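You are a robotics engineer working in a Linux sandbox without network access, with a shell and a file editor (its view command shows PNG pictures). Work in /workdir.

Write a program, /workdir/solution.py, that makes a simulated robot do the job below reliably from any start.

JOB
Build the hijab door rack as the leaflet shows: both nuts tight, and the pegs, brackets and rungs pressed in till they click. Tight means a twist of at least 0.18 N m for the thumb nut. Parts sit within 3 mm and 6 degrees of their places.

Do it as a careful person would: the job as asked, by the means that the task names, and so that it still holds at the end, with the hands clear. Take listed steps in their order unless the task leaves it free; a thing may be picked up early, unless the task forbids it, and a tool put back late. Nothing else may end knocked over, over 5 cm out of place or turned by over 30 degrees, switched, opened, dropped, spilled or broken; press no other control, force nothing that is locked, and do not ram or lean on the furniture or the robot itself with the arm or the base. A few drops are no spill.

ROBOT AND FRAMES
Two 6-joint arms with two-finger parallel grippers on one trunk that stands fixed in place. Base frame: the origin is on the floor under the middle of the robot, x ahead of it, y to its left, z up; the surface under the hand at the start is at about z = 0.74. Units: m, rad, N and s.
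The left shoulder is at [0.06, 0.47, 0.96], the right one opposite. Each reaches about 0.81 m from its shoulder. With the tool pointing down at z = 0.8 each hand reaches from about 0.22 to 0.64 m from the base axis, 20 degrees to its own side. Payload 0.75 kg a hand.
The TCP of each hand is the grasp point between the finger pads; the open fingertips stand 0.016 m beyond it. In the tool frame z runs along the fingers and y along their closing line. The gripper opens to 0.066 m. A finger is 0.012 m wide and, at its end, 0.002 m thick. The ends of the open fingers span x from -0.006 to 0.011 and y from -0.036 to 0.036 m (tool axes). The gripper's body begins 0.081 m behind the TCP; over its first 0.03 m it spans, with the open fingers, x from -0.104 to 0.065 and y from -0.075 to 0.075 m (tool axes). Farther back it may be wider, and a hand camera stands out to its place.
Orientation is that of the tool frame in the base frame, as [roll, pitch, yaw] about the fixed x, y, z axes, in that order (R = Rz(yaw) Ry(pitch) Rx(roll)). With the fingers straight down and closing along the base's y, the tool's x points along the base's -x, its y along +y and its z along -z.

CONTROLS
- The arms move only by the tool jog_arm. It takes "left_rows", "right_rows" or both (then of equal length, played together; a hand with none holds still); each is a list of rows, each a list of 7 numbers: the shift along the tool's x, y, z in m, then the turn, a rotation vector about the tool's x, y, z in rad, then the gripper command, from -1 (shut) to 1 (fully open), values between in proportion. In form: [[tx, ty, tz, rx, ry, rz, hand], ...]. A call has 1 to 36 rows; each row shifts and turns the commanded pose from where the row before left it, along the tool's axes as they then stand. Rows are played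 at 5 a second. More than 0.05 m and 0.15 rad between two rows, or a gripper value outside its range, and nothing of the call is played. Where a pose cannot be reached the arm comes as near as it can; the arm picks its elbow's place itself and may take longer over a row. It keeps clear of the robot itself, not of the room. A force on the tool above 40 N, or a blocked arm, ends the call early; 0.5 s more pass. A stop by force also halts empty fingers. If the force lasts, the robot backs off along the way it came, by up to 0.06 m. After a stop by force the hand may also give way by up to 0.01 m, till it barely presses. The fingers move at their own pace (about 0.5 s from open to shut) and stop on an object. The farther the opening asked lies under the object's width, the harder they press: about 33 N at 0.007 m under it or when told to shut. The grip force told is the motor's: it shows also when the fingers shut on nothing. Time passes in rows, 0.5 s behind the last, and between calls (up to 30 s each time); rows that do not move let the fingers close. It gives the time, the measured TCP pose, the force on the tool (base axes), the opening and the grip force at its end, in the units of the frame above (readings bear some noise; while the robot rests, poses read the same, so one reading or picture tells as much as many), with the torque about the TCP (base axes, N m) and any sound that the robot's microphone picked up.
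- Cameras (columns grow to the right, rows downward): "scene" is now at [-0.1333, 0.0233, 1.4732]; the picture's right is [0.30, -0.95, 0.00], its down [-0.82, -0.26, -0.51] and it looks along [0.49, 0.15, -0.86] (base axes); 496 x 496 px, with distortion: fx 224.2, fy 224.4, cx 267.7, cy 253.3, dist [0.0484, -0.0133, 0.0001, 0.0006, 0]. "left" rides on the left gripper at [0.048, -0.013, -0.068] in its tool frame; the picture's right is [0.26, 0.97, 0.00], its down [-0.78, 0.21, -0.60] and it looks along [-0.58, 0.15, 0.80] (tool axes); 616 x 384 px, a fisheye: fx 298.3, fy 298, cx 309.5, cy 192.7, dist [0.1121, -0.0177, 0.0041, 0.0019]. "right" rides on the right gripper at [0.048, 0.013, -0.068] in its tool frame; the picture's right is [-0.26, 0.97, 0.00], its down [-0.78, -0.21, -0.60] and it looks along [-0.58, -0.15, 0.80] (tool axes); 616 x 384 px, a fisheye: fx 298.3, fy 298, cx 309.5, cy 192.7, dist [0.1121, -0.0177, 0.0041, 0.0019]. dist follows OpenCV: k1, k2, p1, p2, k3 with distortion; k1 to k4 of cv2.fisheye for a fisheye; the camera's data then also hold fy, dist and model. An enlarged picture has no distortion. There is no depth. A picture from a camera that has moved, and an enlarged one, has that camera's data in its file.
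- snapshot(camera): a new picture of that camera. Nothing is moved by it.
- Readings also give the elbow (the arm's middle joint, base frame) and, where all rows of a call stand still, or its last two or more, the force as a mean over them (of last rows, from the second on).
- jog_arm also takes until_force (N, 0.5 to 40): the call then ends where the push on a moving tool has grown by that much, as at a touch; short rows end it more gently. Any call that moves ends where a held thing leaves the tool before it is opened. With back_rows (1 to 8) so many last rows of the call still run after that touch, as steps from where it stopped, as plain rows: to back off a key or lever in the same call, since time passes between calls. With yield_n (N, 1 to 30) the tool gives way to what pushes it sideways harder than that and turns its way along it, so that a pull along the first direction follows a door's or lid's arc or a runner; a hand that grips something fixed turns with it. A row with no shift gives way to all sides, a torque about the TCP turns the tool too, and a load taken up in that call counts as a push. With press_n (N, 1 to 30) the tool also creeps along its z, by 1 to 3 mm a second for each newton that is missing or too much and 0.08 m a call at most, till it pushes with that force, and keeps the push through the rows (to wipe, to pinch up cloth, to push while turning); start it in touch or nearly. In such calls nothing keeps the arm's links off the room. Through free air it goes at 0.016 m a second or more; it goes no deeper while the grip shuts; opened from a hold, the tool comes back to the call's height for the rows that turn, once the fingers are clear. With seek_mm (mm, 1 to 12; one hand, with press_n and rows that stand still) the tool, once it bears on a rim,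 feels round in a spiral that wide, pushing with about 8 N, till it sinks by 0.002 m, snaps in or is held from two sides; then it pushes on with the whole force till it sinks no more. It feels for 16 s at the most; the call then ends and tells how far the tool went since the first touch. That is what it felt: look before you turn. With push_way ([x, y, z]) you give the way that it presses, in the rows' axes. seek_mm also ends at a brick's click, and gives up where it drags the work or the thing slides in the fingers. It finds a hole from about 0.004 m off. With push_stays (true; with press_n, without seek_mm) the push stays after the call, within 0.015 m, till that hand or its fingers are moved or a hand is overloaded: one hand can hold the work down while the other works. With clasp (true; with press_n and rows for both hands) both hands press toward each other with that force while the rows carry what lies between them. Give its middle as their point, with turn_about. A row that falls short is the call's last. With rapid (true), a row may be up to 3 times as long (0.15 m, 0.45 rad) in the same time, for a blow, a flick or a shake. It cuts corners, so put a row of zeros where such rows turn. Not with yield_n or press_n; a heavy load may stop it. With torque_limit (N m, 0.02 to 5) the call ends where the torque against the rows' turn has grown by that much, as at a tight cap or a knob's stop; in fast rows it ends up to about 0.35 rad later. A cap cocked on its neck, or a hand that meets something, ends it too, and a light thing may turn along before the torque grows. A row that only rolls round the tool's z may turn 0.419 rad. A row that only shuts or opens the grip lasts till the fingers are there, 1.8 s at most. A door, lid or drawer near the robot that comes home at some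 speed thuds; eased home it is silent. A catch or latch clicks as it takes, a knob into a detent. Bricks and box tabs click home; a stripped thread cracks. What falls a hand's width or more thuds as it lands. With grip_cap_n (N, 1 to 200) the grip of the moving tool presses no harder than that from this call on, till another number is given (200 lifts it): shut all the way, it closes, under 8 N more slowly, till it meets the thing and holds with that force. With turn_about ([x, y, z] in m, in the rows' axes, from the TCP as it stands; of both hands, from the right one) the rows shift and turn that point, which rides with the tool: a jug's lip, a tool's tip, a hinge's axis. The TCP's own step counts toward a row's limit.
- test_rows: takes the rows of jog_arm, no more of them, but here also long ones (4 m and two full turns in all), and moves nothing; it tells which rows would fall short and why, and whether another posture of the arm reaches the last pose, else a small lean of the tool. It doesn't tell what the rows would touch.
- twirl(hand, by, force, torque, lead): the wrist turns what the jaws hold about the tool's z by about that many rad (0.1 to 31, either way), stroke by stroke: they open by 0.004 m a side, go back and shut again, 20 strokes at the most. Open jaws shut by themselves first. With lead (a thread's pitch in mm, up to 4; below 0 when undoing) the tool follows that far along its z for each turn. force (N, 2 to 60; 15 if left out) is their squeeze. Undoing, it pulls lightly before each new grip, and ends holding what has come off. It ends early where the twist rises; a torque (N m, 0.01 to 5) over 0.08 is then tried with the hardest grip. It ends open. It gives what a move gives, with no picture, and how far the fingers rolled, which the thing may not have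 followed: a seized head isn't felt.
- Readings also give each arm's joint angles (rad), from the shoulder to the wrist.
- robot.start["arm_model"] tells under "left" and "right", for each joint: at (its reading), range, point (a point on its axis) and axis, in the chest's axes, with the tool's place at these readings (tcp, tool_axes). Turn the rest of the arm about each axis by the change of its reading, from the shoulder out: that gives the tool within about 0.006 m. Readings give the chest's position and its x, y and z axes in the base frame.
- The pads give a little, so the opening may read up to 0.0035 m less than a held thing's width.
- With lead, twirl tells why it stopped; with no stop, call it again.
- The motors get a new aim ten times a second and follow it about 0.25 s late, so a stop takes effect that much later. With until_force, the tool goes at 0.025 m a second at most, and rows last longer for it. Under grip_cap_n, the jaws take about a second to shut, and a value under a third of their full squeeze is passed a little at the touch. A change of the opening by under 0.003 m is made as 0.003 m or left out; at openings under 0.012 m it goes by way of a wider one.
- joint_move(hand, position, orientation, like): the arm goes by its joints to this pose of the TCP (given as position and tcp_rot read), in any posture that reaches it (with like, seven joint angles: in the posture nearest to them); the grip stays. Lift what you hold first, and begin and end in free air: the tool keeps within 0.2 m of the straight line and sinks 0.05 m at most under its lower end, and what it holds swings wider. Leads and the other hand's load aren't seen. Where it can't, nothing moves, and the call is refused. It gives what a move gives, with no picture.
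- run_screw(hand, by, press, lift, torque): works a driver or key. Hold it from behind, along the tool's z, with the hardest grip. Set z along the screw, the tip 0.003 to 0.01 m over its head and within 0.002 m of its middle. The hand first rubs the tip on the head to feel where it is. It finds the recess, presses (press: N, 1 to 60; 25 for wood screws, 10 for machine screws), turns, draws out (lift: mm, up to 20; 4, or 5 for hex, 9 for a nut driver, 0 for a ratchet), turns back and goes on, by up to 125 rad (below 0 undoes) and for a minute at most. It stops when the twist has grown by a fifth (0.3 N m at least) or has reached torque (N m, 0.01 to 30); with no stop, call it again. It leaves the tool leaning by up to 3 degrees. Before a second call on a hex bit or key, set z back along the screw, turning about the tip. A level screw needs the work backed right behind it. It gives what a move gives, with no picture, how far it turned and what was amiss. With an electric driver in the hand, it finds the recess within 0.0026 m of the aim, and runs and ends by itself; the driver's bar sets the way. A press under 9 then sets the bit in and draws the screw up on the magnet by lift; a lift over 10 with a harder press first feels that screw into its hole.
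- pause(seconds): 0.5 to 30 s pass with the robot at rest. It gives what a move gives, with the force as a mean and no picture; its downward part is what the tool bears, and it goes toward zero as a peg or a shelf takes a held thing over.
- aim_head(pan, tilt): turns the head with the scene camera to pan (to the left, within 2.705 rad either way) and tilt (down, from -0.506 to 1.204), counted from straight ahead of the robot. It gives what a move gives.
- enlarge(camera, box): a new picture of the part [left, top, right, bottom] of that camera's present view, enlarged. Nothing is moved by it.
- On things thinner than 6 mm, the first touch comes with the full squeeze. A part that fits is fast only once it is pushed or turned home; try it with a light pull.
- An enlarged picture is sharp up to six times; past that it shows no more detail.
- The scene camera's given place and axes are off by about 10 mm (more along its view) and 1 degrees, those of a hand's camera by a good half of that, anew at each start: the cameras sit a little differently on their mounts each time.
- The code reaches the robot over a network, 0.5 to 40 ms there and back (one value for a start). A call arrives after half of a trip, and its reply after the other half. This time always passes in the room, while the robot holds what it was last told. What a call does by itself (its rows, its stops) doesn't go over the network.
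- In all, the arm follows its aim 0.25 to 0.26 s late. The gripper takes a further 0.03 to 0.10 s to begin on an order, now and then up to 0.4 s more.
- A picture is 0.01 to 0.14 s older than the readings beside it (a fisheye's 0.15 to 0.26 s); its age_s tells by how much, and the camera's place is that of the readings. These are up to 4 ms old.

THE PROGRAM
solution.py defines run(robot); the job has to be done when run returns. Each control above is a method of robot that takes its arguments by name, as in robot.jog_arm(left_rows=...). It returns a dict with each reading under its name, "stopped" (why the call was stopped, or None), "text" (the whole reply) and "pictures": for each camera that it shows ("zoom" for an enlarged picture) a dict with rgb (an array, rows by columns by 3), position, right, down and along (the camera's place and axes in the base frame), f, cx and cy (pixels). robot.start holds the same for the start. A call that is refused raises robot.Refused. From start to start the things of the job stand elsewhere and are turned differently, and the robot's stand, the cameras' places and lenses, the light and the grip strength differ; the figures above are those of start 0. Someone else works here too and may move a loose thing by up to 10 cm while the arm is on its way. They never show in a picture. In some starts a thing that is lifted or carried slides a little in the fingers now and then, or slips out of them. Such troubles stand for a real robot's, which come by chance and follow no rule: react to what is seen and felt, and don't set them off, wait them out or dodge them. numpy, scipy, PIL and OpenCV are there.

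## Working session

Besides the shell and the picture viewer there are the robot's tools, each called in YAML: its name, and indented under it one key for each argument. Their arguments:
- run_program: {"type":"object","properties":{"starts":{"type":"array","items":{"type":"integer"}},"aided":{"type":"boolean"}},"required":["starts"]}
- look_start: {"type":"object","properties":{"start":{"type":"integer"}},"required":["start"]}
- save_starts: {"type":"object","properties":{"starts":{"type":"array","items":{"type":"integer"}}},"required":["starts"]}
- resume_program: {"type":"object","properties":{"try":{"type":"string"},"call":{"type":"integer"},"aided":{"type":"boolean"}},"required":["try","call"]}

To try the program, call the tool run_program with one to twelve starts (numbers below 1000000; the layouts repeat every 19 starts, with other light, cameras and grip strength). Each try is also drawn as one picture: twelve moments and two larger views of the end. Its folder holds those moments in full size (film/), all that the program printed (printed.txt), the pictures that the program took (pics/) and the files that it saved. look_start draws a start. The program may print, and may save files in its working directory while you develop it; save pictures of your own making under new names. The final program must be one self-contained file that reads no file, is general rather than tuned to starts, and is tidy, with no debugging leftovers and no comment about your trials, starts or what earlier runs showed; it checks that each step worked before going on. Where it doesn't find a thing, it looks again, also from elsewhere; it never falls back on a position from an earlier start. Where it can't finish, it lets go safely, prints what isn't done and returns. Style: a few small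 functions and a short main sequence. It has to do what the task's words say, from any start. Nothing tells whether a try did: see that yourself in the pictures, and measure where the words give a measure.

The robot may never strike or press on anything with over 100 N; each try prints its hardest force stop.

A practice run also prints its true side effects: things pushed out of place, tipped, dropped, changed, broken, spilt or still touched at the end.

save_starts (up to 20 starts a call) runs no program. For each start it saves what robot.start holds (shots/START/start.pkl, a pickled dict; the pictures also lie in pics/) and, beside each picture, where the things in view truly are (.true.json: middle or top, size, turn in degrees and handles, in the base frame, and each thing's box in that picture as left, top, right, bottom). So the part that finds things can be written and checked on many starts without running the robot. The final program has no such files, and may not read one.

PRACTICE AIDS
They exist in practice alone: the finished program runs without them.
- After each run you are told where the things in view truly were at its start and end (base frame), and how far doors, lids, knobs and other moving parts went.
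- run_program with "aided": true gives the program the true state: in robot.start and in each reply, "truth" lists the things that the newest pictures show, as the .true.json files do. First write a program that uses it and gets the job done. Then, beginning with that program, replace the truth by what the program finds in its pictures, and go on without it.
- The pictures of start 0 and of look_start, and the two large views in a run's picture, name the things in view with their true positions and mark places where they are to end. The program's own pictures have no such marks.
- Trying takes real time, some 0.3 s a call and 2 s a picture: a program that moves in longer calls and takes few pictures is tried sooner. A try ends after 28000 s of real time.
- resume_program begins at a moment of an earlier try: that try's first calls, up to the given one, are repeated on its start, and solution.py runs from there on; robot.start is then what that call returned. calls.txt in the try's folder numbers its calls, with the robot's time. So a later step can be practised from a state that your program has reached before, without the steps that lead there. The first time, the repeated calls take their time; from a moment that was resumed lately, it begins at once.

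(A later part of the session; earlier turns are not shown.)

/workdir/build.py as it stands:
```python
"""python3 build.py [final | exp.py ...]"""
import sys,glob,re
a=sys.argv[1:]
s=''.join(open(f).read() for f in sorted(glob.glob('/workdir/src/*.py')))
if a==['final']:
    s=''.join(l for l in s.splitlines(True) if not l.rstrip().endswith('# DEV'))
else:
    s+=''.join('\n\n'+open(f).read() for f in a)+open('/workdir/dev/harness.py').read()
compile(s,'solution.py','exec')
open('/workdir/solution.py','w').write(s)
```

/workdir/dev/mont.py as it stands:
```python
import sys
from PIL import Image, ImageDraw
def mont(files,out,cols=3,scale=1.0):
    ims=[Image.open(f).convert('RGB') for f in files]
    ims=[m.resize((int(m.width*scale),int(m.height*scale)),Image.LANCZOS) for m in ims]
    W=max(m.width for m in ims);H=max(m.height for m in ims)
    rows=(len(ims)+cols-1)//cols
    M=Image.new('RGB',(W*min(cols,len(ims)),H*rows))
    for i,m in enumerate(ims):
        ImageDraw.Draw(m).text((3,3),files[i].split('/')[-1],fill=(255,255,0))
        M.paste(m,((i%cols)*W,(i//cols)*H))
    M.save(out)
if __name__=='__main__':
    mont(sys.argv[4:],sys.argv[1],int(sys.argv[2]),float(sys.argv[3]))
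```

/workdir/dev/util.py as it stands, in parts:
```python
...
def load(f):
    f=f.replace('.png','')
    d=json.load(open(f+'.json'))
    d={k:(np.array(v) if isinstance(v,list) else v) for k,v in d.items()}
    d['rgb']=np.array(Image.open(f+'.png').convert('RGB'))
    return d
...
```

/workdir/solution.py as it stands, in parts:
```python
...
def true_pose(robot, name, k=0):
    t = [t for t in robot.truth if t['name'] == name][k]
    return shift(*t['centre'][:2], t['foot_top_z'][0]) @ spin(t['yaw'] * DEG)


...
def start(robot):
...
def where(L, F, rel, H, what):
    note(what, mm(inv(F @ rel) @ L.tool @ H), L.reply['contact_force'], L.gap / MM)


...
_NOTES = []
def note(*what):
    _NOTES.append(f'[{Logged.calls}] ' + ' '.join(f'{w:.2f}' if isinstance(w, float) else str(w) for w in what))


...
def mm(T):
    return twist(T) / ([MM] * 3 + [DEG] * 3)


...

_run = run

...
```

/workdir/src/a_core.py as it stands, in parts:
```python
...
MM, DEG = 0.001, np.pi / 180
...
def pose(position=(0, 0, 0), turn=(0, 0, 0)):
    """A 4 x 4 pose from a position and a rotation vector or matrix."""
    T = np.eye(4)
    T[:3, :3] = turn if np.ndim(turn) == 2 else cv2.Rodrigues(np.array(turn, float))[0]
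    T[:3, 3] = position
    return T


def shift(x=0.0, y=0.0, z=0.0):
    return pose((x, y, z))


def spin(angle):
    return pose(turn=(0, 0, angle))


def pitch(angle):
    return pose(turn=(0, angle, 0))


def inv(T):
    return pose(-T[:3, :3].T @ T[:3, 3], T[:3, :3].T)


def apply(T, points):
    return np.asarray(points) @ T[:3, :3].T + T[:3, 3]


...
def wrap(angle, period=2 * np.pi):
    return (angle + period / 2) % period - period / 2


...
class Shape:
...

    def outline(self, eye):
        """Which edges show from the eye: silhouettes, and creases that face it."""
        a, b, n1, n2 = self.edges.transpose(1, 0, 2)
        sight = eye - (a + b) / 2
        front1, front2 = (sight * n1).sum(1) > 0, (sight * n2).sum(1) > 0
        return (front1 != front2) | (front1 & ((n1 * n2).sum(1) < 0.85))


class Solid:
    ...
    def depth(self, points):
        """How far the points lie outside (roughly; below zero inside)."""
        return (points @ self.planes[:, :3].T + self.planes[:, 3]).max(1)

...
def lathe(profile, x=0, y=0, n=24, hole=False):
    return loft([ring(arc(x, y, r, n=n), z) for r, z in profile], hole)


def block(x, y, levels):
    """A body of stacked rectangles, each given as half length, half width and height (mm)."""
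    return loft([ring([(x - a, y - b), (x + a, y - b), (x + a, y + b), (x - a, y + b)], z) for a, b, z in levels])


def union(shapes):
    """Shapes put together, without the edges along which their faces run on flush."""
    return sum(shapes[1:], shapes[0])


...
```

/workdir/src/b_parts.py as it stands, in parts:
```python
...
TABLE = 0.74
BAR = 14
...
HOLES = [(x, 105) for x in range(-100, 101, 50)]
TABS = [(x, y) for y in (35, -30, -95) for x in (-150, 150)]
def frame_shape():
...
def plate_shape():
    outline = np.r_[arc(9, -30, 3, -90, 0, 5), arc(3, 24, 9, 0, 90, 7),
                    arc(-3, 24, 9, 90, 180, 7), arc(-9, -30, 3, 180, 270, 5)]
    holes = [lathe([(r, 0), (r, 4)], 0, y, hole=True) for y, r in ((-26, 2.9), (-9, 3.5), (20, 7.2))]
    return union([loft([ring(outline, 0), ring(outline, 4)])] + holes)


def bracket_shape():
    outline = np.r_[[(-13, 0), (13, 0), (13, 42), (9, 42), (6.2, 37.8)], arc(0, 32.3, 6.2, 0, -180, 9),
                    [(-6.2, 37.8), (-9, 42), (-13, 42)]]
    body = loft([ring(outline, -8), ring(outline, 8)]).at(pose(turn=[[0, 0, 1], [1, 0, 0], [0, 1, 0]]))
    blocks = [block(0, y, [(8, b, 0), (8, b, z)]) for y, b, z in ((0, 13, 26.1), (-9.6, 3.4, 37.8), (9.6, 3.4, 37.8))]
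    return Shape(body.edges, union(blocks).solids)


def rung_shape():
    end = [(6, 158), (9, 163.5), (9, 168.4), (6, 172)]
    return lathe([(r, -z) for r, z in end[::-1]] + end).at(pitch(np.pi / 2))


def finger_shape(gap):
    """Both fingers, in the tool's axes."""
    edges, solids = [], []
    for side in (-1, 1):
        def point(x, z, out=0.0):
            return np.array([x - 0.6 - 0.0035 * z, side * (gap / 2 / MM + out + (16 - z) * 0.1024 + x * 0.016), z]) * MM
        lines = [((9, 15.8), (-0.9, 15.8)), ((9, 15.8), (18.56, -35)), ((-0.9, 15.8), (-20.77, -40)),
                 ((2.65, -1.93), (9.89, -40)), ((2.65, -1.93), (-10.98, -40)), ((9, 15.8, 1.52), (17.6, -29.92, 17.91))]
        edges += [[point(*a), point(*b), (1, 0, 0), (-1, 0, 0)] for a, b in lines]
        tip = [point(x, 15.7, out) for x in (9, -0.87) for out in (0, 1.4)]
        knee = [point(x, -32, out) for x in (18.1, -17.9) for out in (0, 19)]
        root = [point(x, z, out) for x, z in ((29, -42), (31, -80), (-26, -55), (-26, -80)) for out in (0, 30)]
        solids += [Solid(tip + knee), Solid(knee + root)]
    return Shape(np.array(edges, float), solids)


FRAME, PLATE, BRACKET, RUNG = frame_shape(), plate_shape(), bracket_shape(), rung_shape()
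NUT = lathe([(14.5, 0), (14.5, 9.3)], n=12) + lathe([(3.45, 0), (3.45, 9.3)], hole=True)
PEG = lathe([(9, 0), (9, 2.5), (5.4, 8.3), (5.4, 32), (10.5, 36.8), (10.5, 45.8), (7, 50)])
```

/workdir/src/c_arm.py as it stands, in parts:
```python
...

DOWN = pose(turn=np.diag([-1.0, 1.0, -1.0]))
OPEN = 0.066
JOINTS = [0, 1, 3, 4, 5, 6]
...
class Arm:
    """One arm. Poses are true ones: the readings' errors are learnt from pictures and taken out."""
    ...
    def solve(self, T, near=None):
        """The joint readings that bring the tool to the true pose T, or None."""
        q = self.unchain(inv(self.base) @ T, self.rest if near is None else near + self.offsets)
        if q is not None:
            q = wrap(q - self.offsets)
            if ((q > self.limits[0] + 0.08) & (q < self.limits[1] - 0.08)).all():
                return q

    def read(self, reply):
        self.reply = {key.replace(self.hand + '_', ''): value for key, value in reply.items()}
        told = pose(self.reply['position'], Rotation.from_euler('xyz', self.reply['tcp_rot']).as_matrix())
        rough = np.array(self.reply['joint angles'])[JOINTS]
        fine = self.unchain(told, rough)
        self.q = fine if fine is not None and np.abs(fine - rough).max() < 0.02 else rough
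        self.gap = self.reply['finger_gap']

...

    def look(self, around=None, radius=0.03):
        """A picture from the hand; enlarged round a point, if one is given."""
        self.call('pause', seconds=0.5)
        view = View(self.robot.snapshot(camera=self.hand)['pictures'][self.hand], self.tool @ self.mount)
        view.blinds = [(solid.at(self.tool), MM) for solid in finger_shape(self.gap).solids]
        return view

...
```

View /tmp/m.jpg

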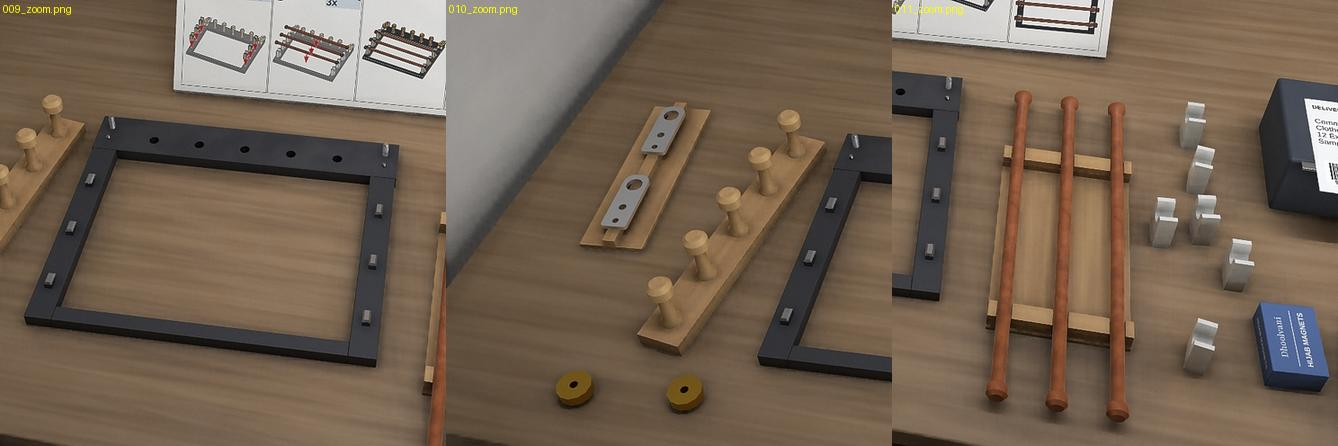

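```bash
cd /workdir && python3 - <<'E'
import re
s=open('src/a_core.py').read()
s=s.replace('''def pitch(angle):
    return pose(turn=(0, angle, 0))
''','''def pitch(angle):
    return pose(turn=(0, angle, 0))


def roll(angle):
    return pose(turn=(angle, 0, 0))


def up(T, height):
    return shift(z=height) @ T
''')
s=s.replace('''    def outline(self, eye):''','''    def dots(self, spacing=5 * MM):
        """Points spread along all edges."""
        lines = [np.linspace(a, b, int(np.linalg.norm(b - a) / spacing) + 2) for a, b in self.edges[:, :2]]
        return np.unique(np.concatenate(lines).round(3), axis=0)

    def outline(self, eye):''')
open('src/a_core.py','w').write(s)
s=open('src/b_parts.py').read()
s=s.replace('''FRAME, PLATE, BRACKET, RUNG = frame_shape(), plate_shape(), bracket_shape(), rung_shape()
NUT = lathe([(14.5, 0), (14.5, 9.3)], n=12) + lathe([(3.45, 0), (3.45, 9.3)], hole=True)
PEG = lathe([(9, 0), (9, 2.5), (5.4, 8.3), (5.4, 32), (10.5, 36.8), (10.5, 45.8), (7, 50)])
''','''def nut_shape():
    return union([lathe([(8.5, 0), (8.5, 1.5)]), lathe([(14.5, 1.5), (14.5, 11)], n=12),
                  lathe([(3.45, 0), (3.45, 11)], hole=True)])


def peg_shape():
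    return lathe([(9, 0), (9, 2.5), (5.4, 8.3), (5.4, 32), (10.5, 36.8), (10.5, 45.8), (7, 50)]) + lathe([(4.5, -11), (4.5, 0)])


DOWN = pose(turn=np.diag([-1.0, 1.0, -1.0]))
BODY = union([block(-19.5, 0, [(84.5, 75, -200), (84.5, 75, -81)]), block(50, 0, [(20, 35, -85), (20, 35, -58)])])


def holds(points, yaws, leans, depth, across=3.4):
    """Tool poses that take a part at these points of it, so deep between the fingers (mm, degrees)."""
    return [shift(*np.multiply(point, MM)) @ spin(yaw * DEG) @ pitch(-lean * DEG) @ DOWN @ shift(-across * MM, 0, -depth * MM)
            for point in points for yaw in yaws for lean in leans]


class Kind:
    """A kind of part: its shape, the ways to hold it, the turns that leave it alike, and how high over its seat it first touches."""

    def __init__(self, name, shape, grips, turns, touch):
        self.name, self.shape, self.grips, self.turns, self.touch = name, shape, grips, np.array(turns), touch * MM
        self.dots = shape.dots()

    def width(self, grip):
        return np.ptp(self.dots @ grip[:3, 1])


FRAME = frame_shape()
ROUND = [spin(k * 30 * DEG) for k in range(12)]
PLATE = Kind('plate', plate_shape(), holds([(0, -7, 2)], (90, -90), (0, 10, 20, 30), 12.5),
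             [np.eye(4), shift(z=4 * MM) @ pitch(np.pi)], 16)
NUT = Kind('nut', nut_shape(), holds([(0, 0, 2.5)], (15,), (0,), 16, 0), ROUND, 12)
PEG = Kind('peg', peg_shape(), holds([(0, 0, 41)], (0,), (0, 10, 20, 35, 45, 55, -35, -45, -55), 11), ROUND, 11)
BRACKET = Kind('bracket', bracket_shape(), holds([(0, 0, 28)], (0,), range(-50, 51, 5), 11)
               + holds([(0, 0, 20)], (90,), range(-50, 51, 5), 11), [np.eye(4), spin(np.pi)], 8)
RUNG = Kind('rung', rung_shape(), holds([(x, 0, 0) for x in (0, -30, -60)], (0,), range(0, 46, 5), 12),
            [spin(a) @ roll(b * DEG) for a in (0, np.pi) for b in range(-180, 180, 10)], 14)
''')
open('src/b_parts.py','w').write(s)
s=open('src/c_arm.py').read()
s=s.replace('''DOWN = pose(turn=np.diag([-1.0, 1.0, -1.0]))
''','')
s=s.replace('''    def read(self, reply):''','''    def strain(self, poses):
        """How awkward each of these tool poses is: far out, close in, leaning or turned away."""
        wrists = poses[:, :3, 3] - 0.2 * poses[:, :3, 2] - apply(self.base, self.points[1])
        out, far = np.linalg.norm(wrists[:, :2], axis=1), np.linalg.norm(wrists, axis=1)
        lean = np.arccos(np.clip(-poses[:, 2, 2], -1, 1))
        turned = wrap(np.arctan2(-poses[:, 1, 0], -poses[:, 0, 0]) - np.arctan2(wrists[:, 1], wrists[:, 0]))
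        return (np.where(far > 0.596, np.inf, (np.maximum(far - 0.555, 0) / 0.02) ** 2) + (np.maximum(0.28 - out, 0) / 0.06) ** 2
                + (lean / 0.4) ** 2 + (poses[:, 2, 1] / 0.25) ** 2 + (turned / 1.5) ** 2)

    def reaches(self, T):
        postures = [self.solve(up(T, height)) for height in (0, 0.07)]
        return all(q is not None and q[4] > 0.3 for q in postures)

    def read(self, reply):''')
s=s.replace('''    def look(self, around=None, radius=0.03):
        """A picture from the hand; enlarged round a point, if one is given."""
''','''    def look(self):
''')
open('src/c_arm.py','w').write(s)
open('src/d_plan.py','w').write('''

# ---------------------------------------------------------------- choosing a grasp

def is_clear(T, opening, dots):
    """Whether the gripper at T keeps off the table and off these points."""
    fingers, near = finger_shape(opening).solids, apply(inv(T), dots)
    return all(apply(T, solid.corners)[:, 2].min() > TABLE + low and solid.depth(near).min() > margin
               for solids, low, margin in ((fingers, -1.5 * MM, MM), (BODY.solids, 12 * MM, 6 * MM)) for solid in solids)


def choose(arm, kind, places, dots):
    """The easiest grip that serves at all these places of the part, and the part's pose to use at each; or None."""
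    options = []
    for grip in kind.grips:
        strains = [arm.strain(T @ kind.turns @ grip) for T in places]
        options.append((sum(s.min() for s in strains), grip, strains))
    best, least = None, 60
    for bound, grip, strains in sorted(options, key=lambda option: option[0]):
        if bound >= least:
            break
        total, chosen = 0, []
        for T, strain in zip(places, strains):
            for i in np.argsort(strain)[:(strain < least - total).sum()]:
                tool = T @ kind.turns[i] @ grip
                if is_clear(tool, kind.width(grip) + 12 * MM, dots) and arm.reaches(tool):
                    total, chosen = total + strain[i], chosen + [T @ kind.turns[i]]
                    break
            else:
                break
        else:
            best, least = (grip, *chosen), total
    note('chosen', kind.name, least, None if best is None else [mm(inv(DOWN) @ T @ best[0])[3:] for T in best[1:]])  # DEV
    return best
''')
E
cat > dev/t1.py <<'E'
import sys,pickle,json,glob,time
exec(open('/workdir/solution.py').read().split('_run = run')[0])
class Rb: pass
for s in range(19):
    r=Rb(); r.start=pickle.load(open(f'/workdir/shots/{s}/start.pkl','rb'))
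    th={}
    for f in glob.glob(f'/workdir/shots/{s}/pics/*.true.json'):
        for t in json.load(open(f))['things']: th[(t['name'],tuple(t['centre']))]=t
    g=lambda n,dz=0:[shift(*t['centre'][:2],t['foot_top_z'][0]+dz)@spin(t['yaw']*DEG) for t in th.values() if t['name']==n]
    L,R=Arm(r,'left'),Arm(r,'right'); F=shift(.36,.22,TABLE)@spin(-90*DEG)
    B=sorted(g('rung bracket'),key=lambda T:np.linalg.norm(T[:2,3]-R.points[0,:2])); U=sorted(g('rung',.009),key=lambda T:-T[1,3])
    fd=apply(F,FRAME.dots()); _NOTES.clear(); t=time.time()
    for k,b in enumerate(B):
        dots=np.concatenate([fd]+[apply(T,BRACKET.dots) for T in B[k+1:]]+[apply(T,RUNG.dots) for T in U])
        best=None
        for yaw in (0,45,90,135):
            c=choose(R,BRACKET,[b,shift(.33,.14,TABLE)@spin(yaw*DEG)],dots)
        if k<5: _NOTES.clear() if not any('None' in n for n in _NOTES) else None
    bd=[apply(F@shift(x*MM,y*MM,BAR*MM),BRACKET.dots) for x,y in TABS]
    for k,(u,y) in enumerate(zip(U,(-95,-30,35))):
        dots=np.concatenate([fd]+bd+[apply(T,RUNG.dots) for T in U[k+1:]])
        choose(L,RUNG,[u,F@shift(0,y*MM,(BAR+32.3)*MM)],dots)
    print(s,round(time.time()-t,1)); print('\n'.join(n.replace('array','')[:110] for n in _NOTES[-5:]))
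E
echo "def run(robot): pass" > /tmp/nop.py; python3 build.py /tmp/nop.py && python3 dev/t1.py | head -60
```

```text
0 0.4
[0] chosen bracket 7.03 [([-27.41, -27.41, -86.94]), ([-27.41, -27.41, -86.94])]
[0] chosen bracket 4.46 [([ -0., -30.,  -0.]), ([-11.78, -28.43, -43.95])]
[0] chosen rung 1.37 [([10.  , -0.09, -1.  ]), ([ 0.,  0., 90.])]
[0] chosen rung 3.10 [([  9.81, -15.05,  -2.3 ]), ([ 11.77, -11.77,  89.44])]
[0] chosen rung 6.31 [([ 19.76, -15.02,  -3.6 ]), ([ 11.77, -11.77,  89.44])]
1 0.5
[0] chosen bracket 5.88 [([-24.29, -23.05, -90.66]), ([-23.51, -23.51, -87.75])]
[0] chosen bracket 4.47 [([ -0.79, -29.99,  -2.93]), ([-11.78, -28.43, -43.95])]
[0] chosen rung 1.10 [([ 0.04, -5.  ,  1.  ]), ([ 3.93, -3.93, 89.94])]
[0] chosen rung 2.18 [([10.06, -9.89,  0.12]), ([ 7.85, -7.85, 89.75])]
[0] chosen rung 4.92 [([ 20.01, -14.67,  -1.63]), ([ 11.77, -11.77,  89.44])]
2 0.5
[0] chosen bracket 60 None
[0] chosen bracket 4.32 [([-10.21, -28.82, -38.09]), ([-11.78, -28.43, -43.95])]
[0] chosen rung 0.88 [([-0.04, -5.  , -1.  ]), ([ 3.93, -3.93, 89.94])]
[0] chosen rung 1.82 [([ 9.95, -5.07, -1.43]), ([ 3.93, -3.93, 89.94])]
[0] chosen rung 4.33 [([ 19.86, -10.07,  -2.73]), ([ 7.85, -7.85, 89.75])]
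3 0.5
[0] chosen bracket 60 None
[0] chosen bracket 4.96 [([ -1.53, -34.98,  -4.84]), ([-13.74, -33.16, -43.56])]
[0] chosen rung 2.04 [([10.15, -9.8 ,  1.12]), ([ 7.85, -7.85, 89.75])]
[0] chosen rung 4.51 [([ 20.14, -14.5 ,  -0.65]), ([ 11.77, -11.77,  89.44])]
[0] chosen rung 8.01 [([ 20.11, -24.39,  -2.41]), ([ 19.61, -19.61,  88.44])]
4 0.6
[0] chosen bracket 4.75 [([-17.26, -26.58, -64.42]), ([-23.51, -23.51, -87.75])]
[0] chosen bracket 4.98 [([  6.28, -29.56,  23.45]), ([-11.78, -28.43, -43.95])]
[0] chosen rung 3.38 [([ 10.07, -14.87,  -0.32]), ([ 11.77, -11.77,  89.44])]
[0] chosen rung 5.76 [([ 19.97, -19.62,  -2.51]), ([ 15.69, -15.69,  89.  ])]
[0] chosen rung 10.33 [([ 29.73, -24.16,  -5.58]), ([ 19.61, -19.61,  88.44])]
5 0.5
[0] chosen bracket 60 None
[0] chosen bracket 7.56 [([  3.49, -39.9 ,   9.59]), ([-15.69, -37.89, -43.12])]
[0] chosen rung 1.32 [([10.,  0.,  0.]), ([ 0.,  0., 90.])]
[0] chosen rung 2.65 [([ 9.97, -9.97, -0.87]), ([ 7.85, -7.85, 89.75])]
[0] chosen rung 5.50 [([ 19.89, -14.85,  -2.62]), ([ 11.77, -11.77,  89.44])]
6 0.3
[0] chosen bracket 60 None
[0] chosen bracket 60 None
[0] chosen rung 1.37 [([-0.13, -5.  , -3.  ]), ([ 3.93, -3.93, 89.94])]
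[0] chosen rung 2.61 [([  9.71, -10.23,  -3.86]), ([ 7.85, -7.85, 89.75])]
[0] chosen rung 5.64 [([ 19.5 , -15.37,  -5.57]), ([ 11.77, -11.77,  89.44])]
7 0.4
[0] chosen bracket 8.70 [([-21.56, -41.42, -52.06]), ([-35.18, -35.18, -84.92])]
[0] chosen bracket 60 None
[0] chosen rung 1.11 [([ 0.04, -5.  ,  1.  ]), ([ 3.93, -3.93, 89.94])]
[0] chosen rung 2.24 [([10.06, -9.89,  0.12]), ([ 7.85, -7.85, 89.75])]
[0] chosen rung 5.05 [([ 20.01, -14.67,  -1.63]), ([ 11.77, -11.77,  89.44])]
8 0.5
[0] chosen bracket 5.31 [([-19.83, -31.12, -62.88]), ([-27.41, -27.41, -86.94])]
[0] chosen bracket 60 None
[0] chosen rung 0.72 [([0., 0., 4.]), ([ 0.,  0., 90.])]
[0] chosen rung 1.60 [([10.16, -4.64,  3.55]), ([ 3.93, -3.93, 89.94])]
[0] chosen rung 3.85 [([ 10.46, -14.61,   2.66]), ([ 11.77, -11.77,  89.44])]
9 0.5
[0] chosen bracket 4.83 [([-19.61, -25.55, -73.18]), ([-23.51, -23.51, -87.75])]
[0] chosen bracket 4.78 [([  3.93, -29.83,  14.65]), ([-11.78, -28.43, -43.95])]
[0] chosen rung 1.51 [([ 9.99, -4.99, -0.44]), ([ 3.93, -3.93, 89.94])]
[0] chosen rung 3.24 [([  9.94, -14.96,  -1.31]), ([ 11.77, -11.77,  89.44])]
[0] chosen rung 6.46 [([ 19.8 , -19.8 ,  -3.49]), ([ 15.69, -15.69,  89.  ])]
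```

```bash
cd /workdir && cat > src/d_plan.py <<'E'


# ---------------------------------------------------------------- choosing a grasp

def is_clear(T, opening, dots):
    """Whether the gripper at T keeps off the table and off these points."""
    near = apply(inv(T), dots)
    return all(apply(T, solid.corners)[:, 2].min() > TABLE + low and solid.depth(near).min() > margin
               for solids, low, margin in ((BODY.solids, 12 * MM, 6 * MM), (finger_shape(opening).solids, -1.5 * MM, MM))
               for solid in solids)


def choose(arm, kind, stops, dots, least=40):
    """The easiest grip that serves at each stop (a stack of poses to pick from): its strain, itself and the poses."""
    options, best = [], None
    for grip in kind.grips:
        strains = [arm.strain(poses @ grip) for poses in stops]
        options.append((sum(s.min() for s in strains), grip, strains))
    for bound, grip, strains in sorted(options, key=lambda option: option[0]):
        if bound >= least:
            break
        total, chosen, opening = 0, [], kind.width(grip) + 12 * MM
        for poses, strain in zip(stops, strains):
            usable = (i for i in np.argsort(strain) if total + strain[i] < least
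                      and is_clear(poses[i] @ grip, opening, dots) and arm.reaches(poses[i] @ grip))
            i = next(usable, None)
            if i is None:
                break
            total, chosen = total + strain[i], chosen + [poses[i]]
        else:
            best, least = (total, grip, *chosen), total
    return best
E
sed -i 's/^def finger_shape(gap):/@lru_cache(64)\ndef finger_shape(gap):/' src/b_parts.py
sed -i '1i from functools import lru_cache\n' src/a_core.py
cat > dev/t1.py <<'E'
import sys,pickle,json,glob,time
exec(open('/workdir/solution.py').read().split('_run = run')[0])
class Rb: pass
lean=lambda T:int(round(np.arccos(-T[2,2])/DEG))
for s in range(19):
    r=Rb(); r.start=pickle.load(open(f'/workdir/shots/{s}/start.pkl','rb'))
    th={}
    for f in glob.glob(f'/workdir/shots/{s}/pics/*.true.json'):
        for t in json.load(open(f))['things']: th[(t['name'],tuple(t['centre']))]=t
    g=lambda n,dz=0:[shift(*t['centre'][:2],t['foot_top_z'][0]+dz)@spin(t['yaw']*DEG) for t in th.values() if t['name']==n]
    L,R=Arm(r,'left'),Arm(r,'right'); F=shift(.36,.22,TABLE)@spin(-90*DEG)
    B=g('rung bracket'); U=sorted(g('rung',.009),key=lambda T:-T[1,3])
    fixed=[apply(F,FRAME.dots())]+[apply(T,RUNG.dots) for T in U]+[apply(F@shift(x*MM,y*MM,BAR*MM),PEG.dots) for x,y in HOLES]; t=time.time(); out=''
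    stage=np.array([F@shift(x*MM,y*MM)@spin(a*DEG) for x in (90,60,30,0) for y in (-75,-45,-15) for a in range(0,360,15)])
    for x,y in [(150,-95),(150,-30),(150,35),(-150,35),(-150,-30),(-150,-95)]:
        seat=F@shift(x*MM,y*MM,BAR*MM)
        dots=lambda k:np.concatenate(fixed+[apply(T,BRACKET.dots) for j,T in enumerate(B) if j!=k])
        c=[(choose(R,BRACKET,[b@BRACKET.turns,seat@BRACKET.turns],dots(k),8),k) for k,b in enumerate(B)]
        c=[x for x in c if x[0]]; tag='D'
        if not c:
            c=[(choose(R,BRACKET,[b@BRACKET.turns,stage],dots(k)),k) for k,b in enumerate(B)]
            c=[x for x in c if x[0]]; tag='S'
        if not c: out+=' NONE'; break
        (st,G,P,Q),k=min(c,key=lambda x:x[0][0]); d=dots(k); B.pop(k)
        out+=f' | {tag}{st:.0f} l{lean(P@G)} w{BRACKET.width(G)/MM:.0f}'
        if tag=='S':
            c=choose(L,BRACKET,[Q@BRACKET.turns,seat@BRACKET.turns],d); out+=f' {Q[0,3]:.2f},{Q[1,3]:.2f}>'+(f'l{lean(Q@c[1])}w{BRACKET.width(c[1])/MM:.0f}' if c else 'NONE')
        fixed.append(apply(seat,BRACKET.dots))
    print(s,round(time.time()-t,1),out)
E
python3 build.py /tmp/nop.py && python3 dev/t1.py
```

```text
0 0.4  | D1 l5 w26 | D1 l15 w26 | D3 l25 w26 | S2 l20 w16 0.28,0.13>l0w16 | S2 l20 w16 0.28,0.13>l0w16 | S3 l20 w16 0.28,0.13>l5w16
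1 0.3  | D1 l5 w26 | D2 l15 w26 | D4 l25 w26 | S2 l20 w16 0.28,0.13>l0w16 | S2 l20 w16 0.28,0.13>l0w16 | S2 l20 w16 0.28,0.13>l5w16
2 0.3  | D0 l5 w26 | D1 l15 w26 | D4 l25 w26 | S2 l20 w16 0.28,0.13>l0w16 | S2 l20 w16 0.28,0.13>l0w16 | S3 l25 w16 0.28,0.13>l5w16
3 0.6  | D1 l5 w26 | D1 l15 w26 | D4 l25 w26 | S2 l20 w16 0.28,0.13>l0w16 | S2 l20 w16 0.28,0.13>l0w16 | S8 l40 w16 0.28,0.16>l5w26
4 0.4  | D0 l5 w26 | D1 l15 w26 | D3 l25 w26 | S3 l20 w26 0.28,0.13>l0w16 | S3 l20 w26 0.28,0.13>l0w16 | S3 l20 w16 0.28,0.13>l5w16
5 0.4  | D0 l5 w26 | D1 l15 w26 | D3 l25 w26 | S2 l20 w16 0.28,0.13>l0w16 | S3 l25 w16 0.28,0.13>l0w16 | S9 l40 w16 0.28,0.16>l5w26
6 0.3  | D1 l5 w26 | D2 l15 w26 | D3 l25 w26 | S2 l20 w16 0.28,0.13>l0w16 | S2 l20 w16 0.28,0.13>l0w16 NONE
7 0.4  | D1 l5 w26 | D1 l15 w26 | D3 l25 w26 | S2 l20 w16 0.28,0.13>l0w16 | S3 l25 w16 0.28,0.13>l0w16 | S9 l45 w26 0.28,0.16>l5w16
8 0.3  | D1 l5 w26 | D2 l15 w26 | D3 l25 w26 | S2 l20 w16 0.28,0.13>l0w16 | S2 l20 w16 0.28,0.13>l0w16 | S5 l30 w26 0.28,0.13>l5w16
9 0.3  | D1 l5 w26 | D1 l15 w26 | D3 l25 w26 | S2 l20 w16 0.28,0.13>l0w16 | S2 l20 w16 0.28,0.13>l0w16 | S2 l20 w16 0.28,0.13>l5w16
10 0.3  | D1 l5 w26 | D1 l15 w26 | D3 l25 w26 | S2 l20 w16 0.28,0.13>l0w16 | S4 l25 w16 0.28,0.13>l0w16 | S8 l40 w16 0.28,0.16>l5w26
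11 0.3  | D1 l5 w26 | D1 l15 w26 | D3 l25 w26 | S2 l20 w16 0.28,0.13>l0w16 | S2 l20 w16 0.28,0.13>l0w16 | S2 l20 w16 0.28,0.13>l5w16
12 0.6  | D0 l5 w26 | D1 l15 w26 | D3 l25 w26 | S2 l20 w16 0.28,0.13>l0w16 | S2 l20 w16 0.28,0.13>l0w16 | S7 l40 w16 0.28,0.16>l5w26
13 0.2  | D1 l5 w26 | D1 l15 w26 | D3 l25 w26 | S2 l20 w16 0.28,0.13>l0w16 NONE
14 0.3  | D0 l5 w26 | D1 l15 w26 | D3 l25 w26 | S2 l20 w16 0.28,0.13>l0w16 | S3 l20 w26 0.28,0.13>l0w16 | S3 l25 w26 0.28,0.13>l5w16
15 0.4  | D1 l5 w26 | D1 l15 w26 | D3 l25 w26 | S2 l20 w16 0.28,0.13>l0w16 | S3 l20 w16 0.28,0.13>l0w16 | S10 l45 w26 0.28,0.16>l5w16
16 0.2  | D0 l5 w26 | D1 l15 w26 | D3 l25 w26 | S2 l20 w16 0.28,0.13>l0w16 | S2 l20 w16 0.28,0.13>l0w16 NONE
17 0.3  | D0 l5 w26 | D1 l15 w26 | D3 l25 w26 | S2 l20 w16 0.28,0.13>l0w16 | S2 l20 w16 0.28,0.13>l0w16 | S2 l20 w16 0.28,0.13>l5w16
18 0.4  | D0 l5 w26 | D1 l15 w26 | D3 l25 w26 | S3 l20 w16 0.28,0.13>l0w16 | S8 l40 w16 0.28,0.16>l0w26 NONE
```

```bash
cd /workdir && ls runs/003_start0/pics runs/004_start0/pics | grep png | tr '\n' ' '; python3 dev/mont.py /tmp/m.jpg 3 0.8 runs/004_start0/pics/00{6,7,8}_zoom.png runs/003_start0/pics/*zoom.png
```

```text
000_left.png 000_right.png 000_scene.png 002_scene.png 003_zoom.png 000_left.png 000_right.png 000_scene.png 005_scene.png 006_zoom.png 007_zoom.png 008_zoom.png 009_zoom.png 010_zoom.png 011_zoom.png 
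```

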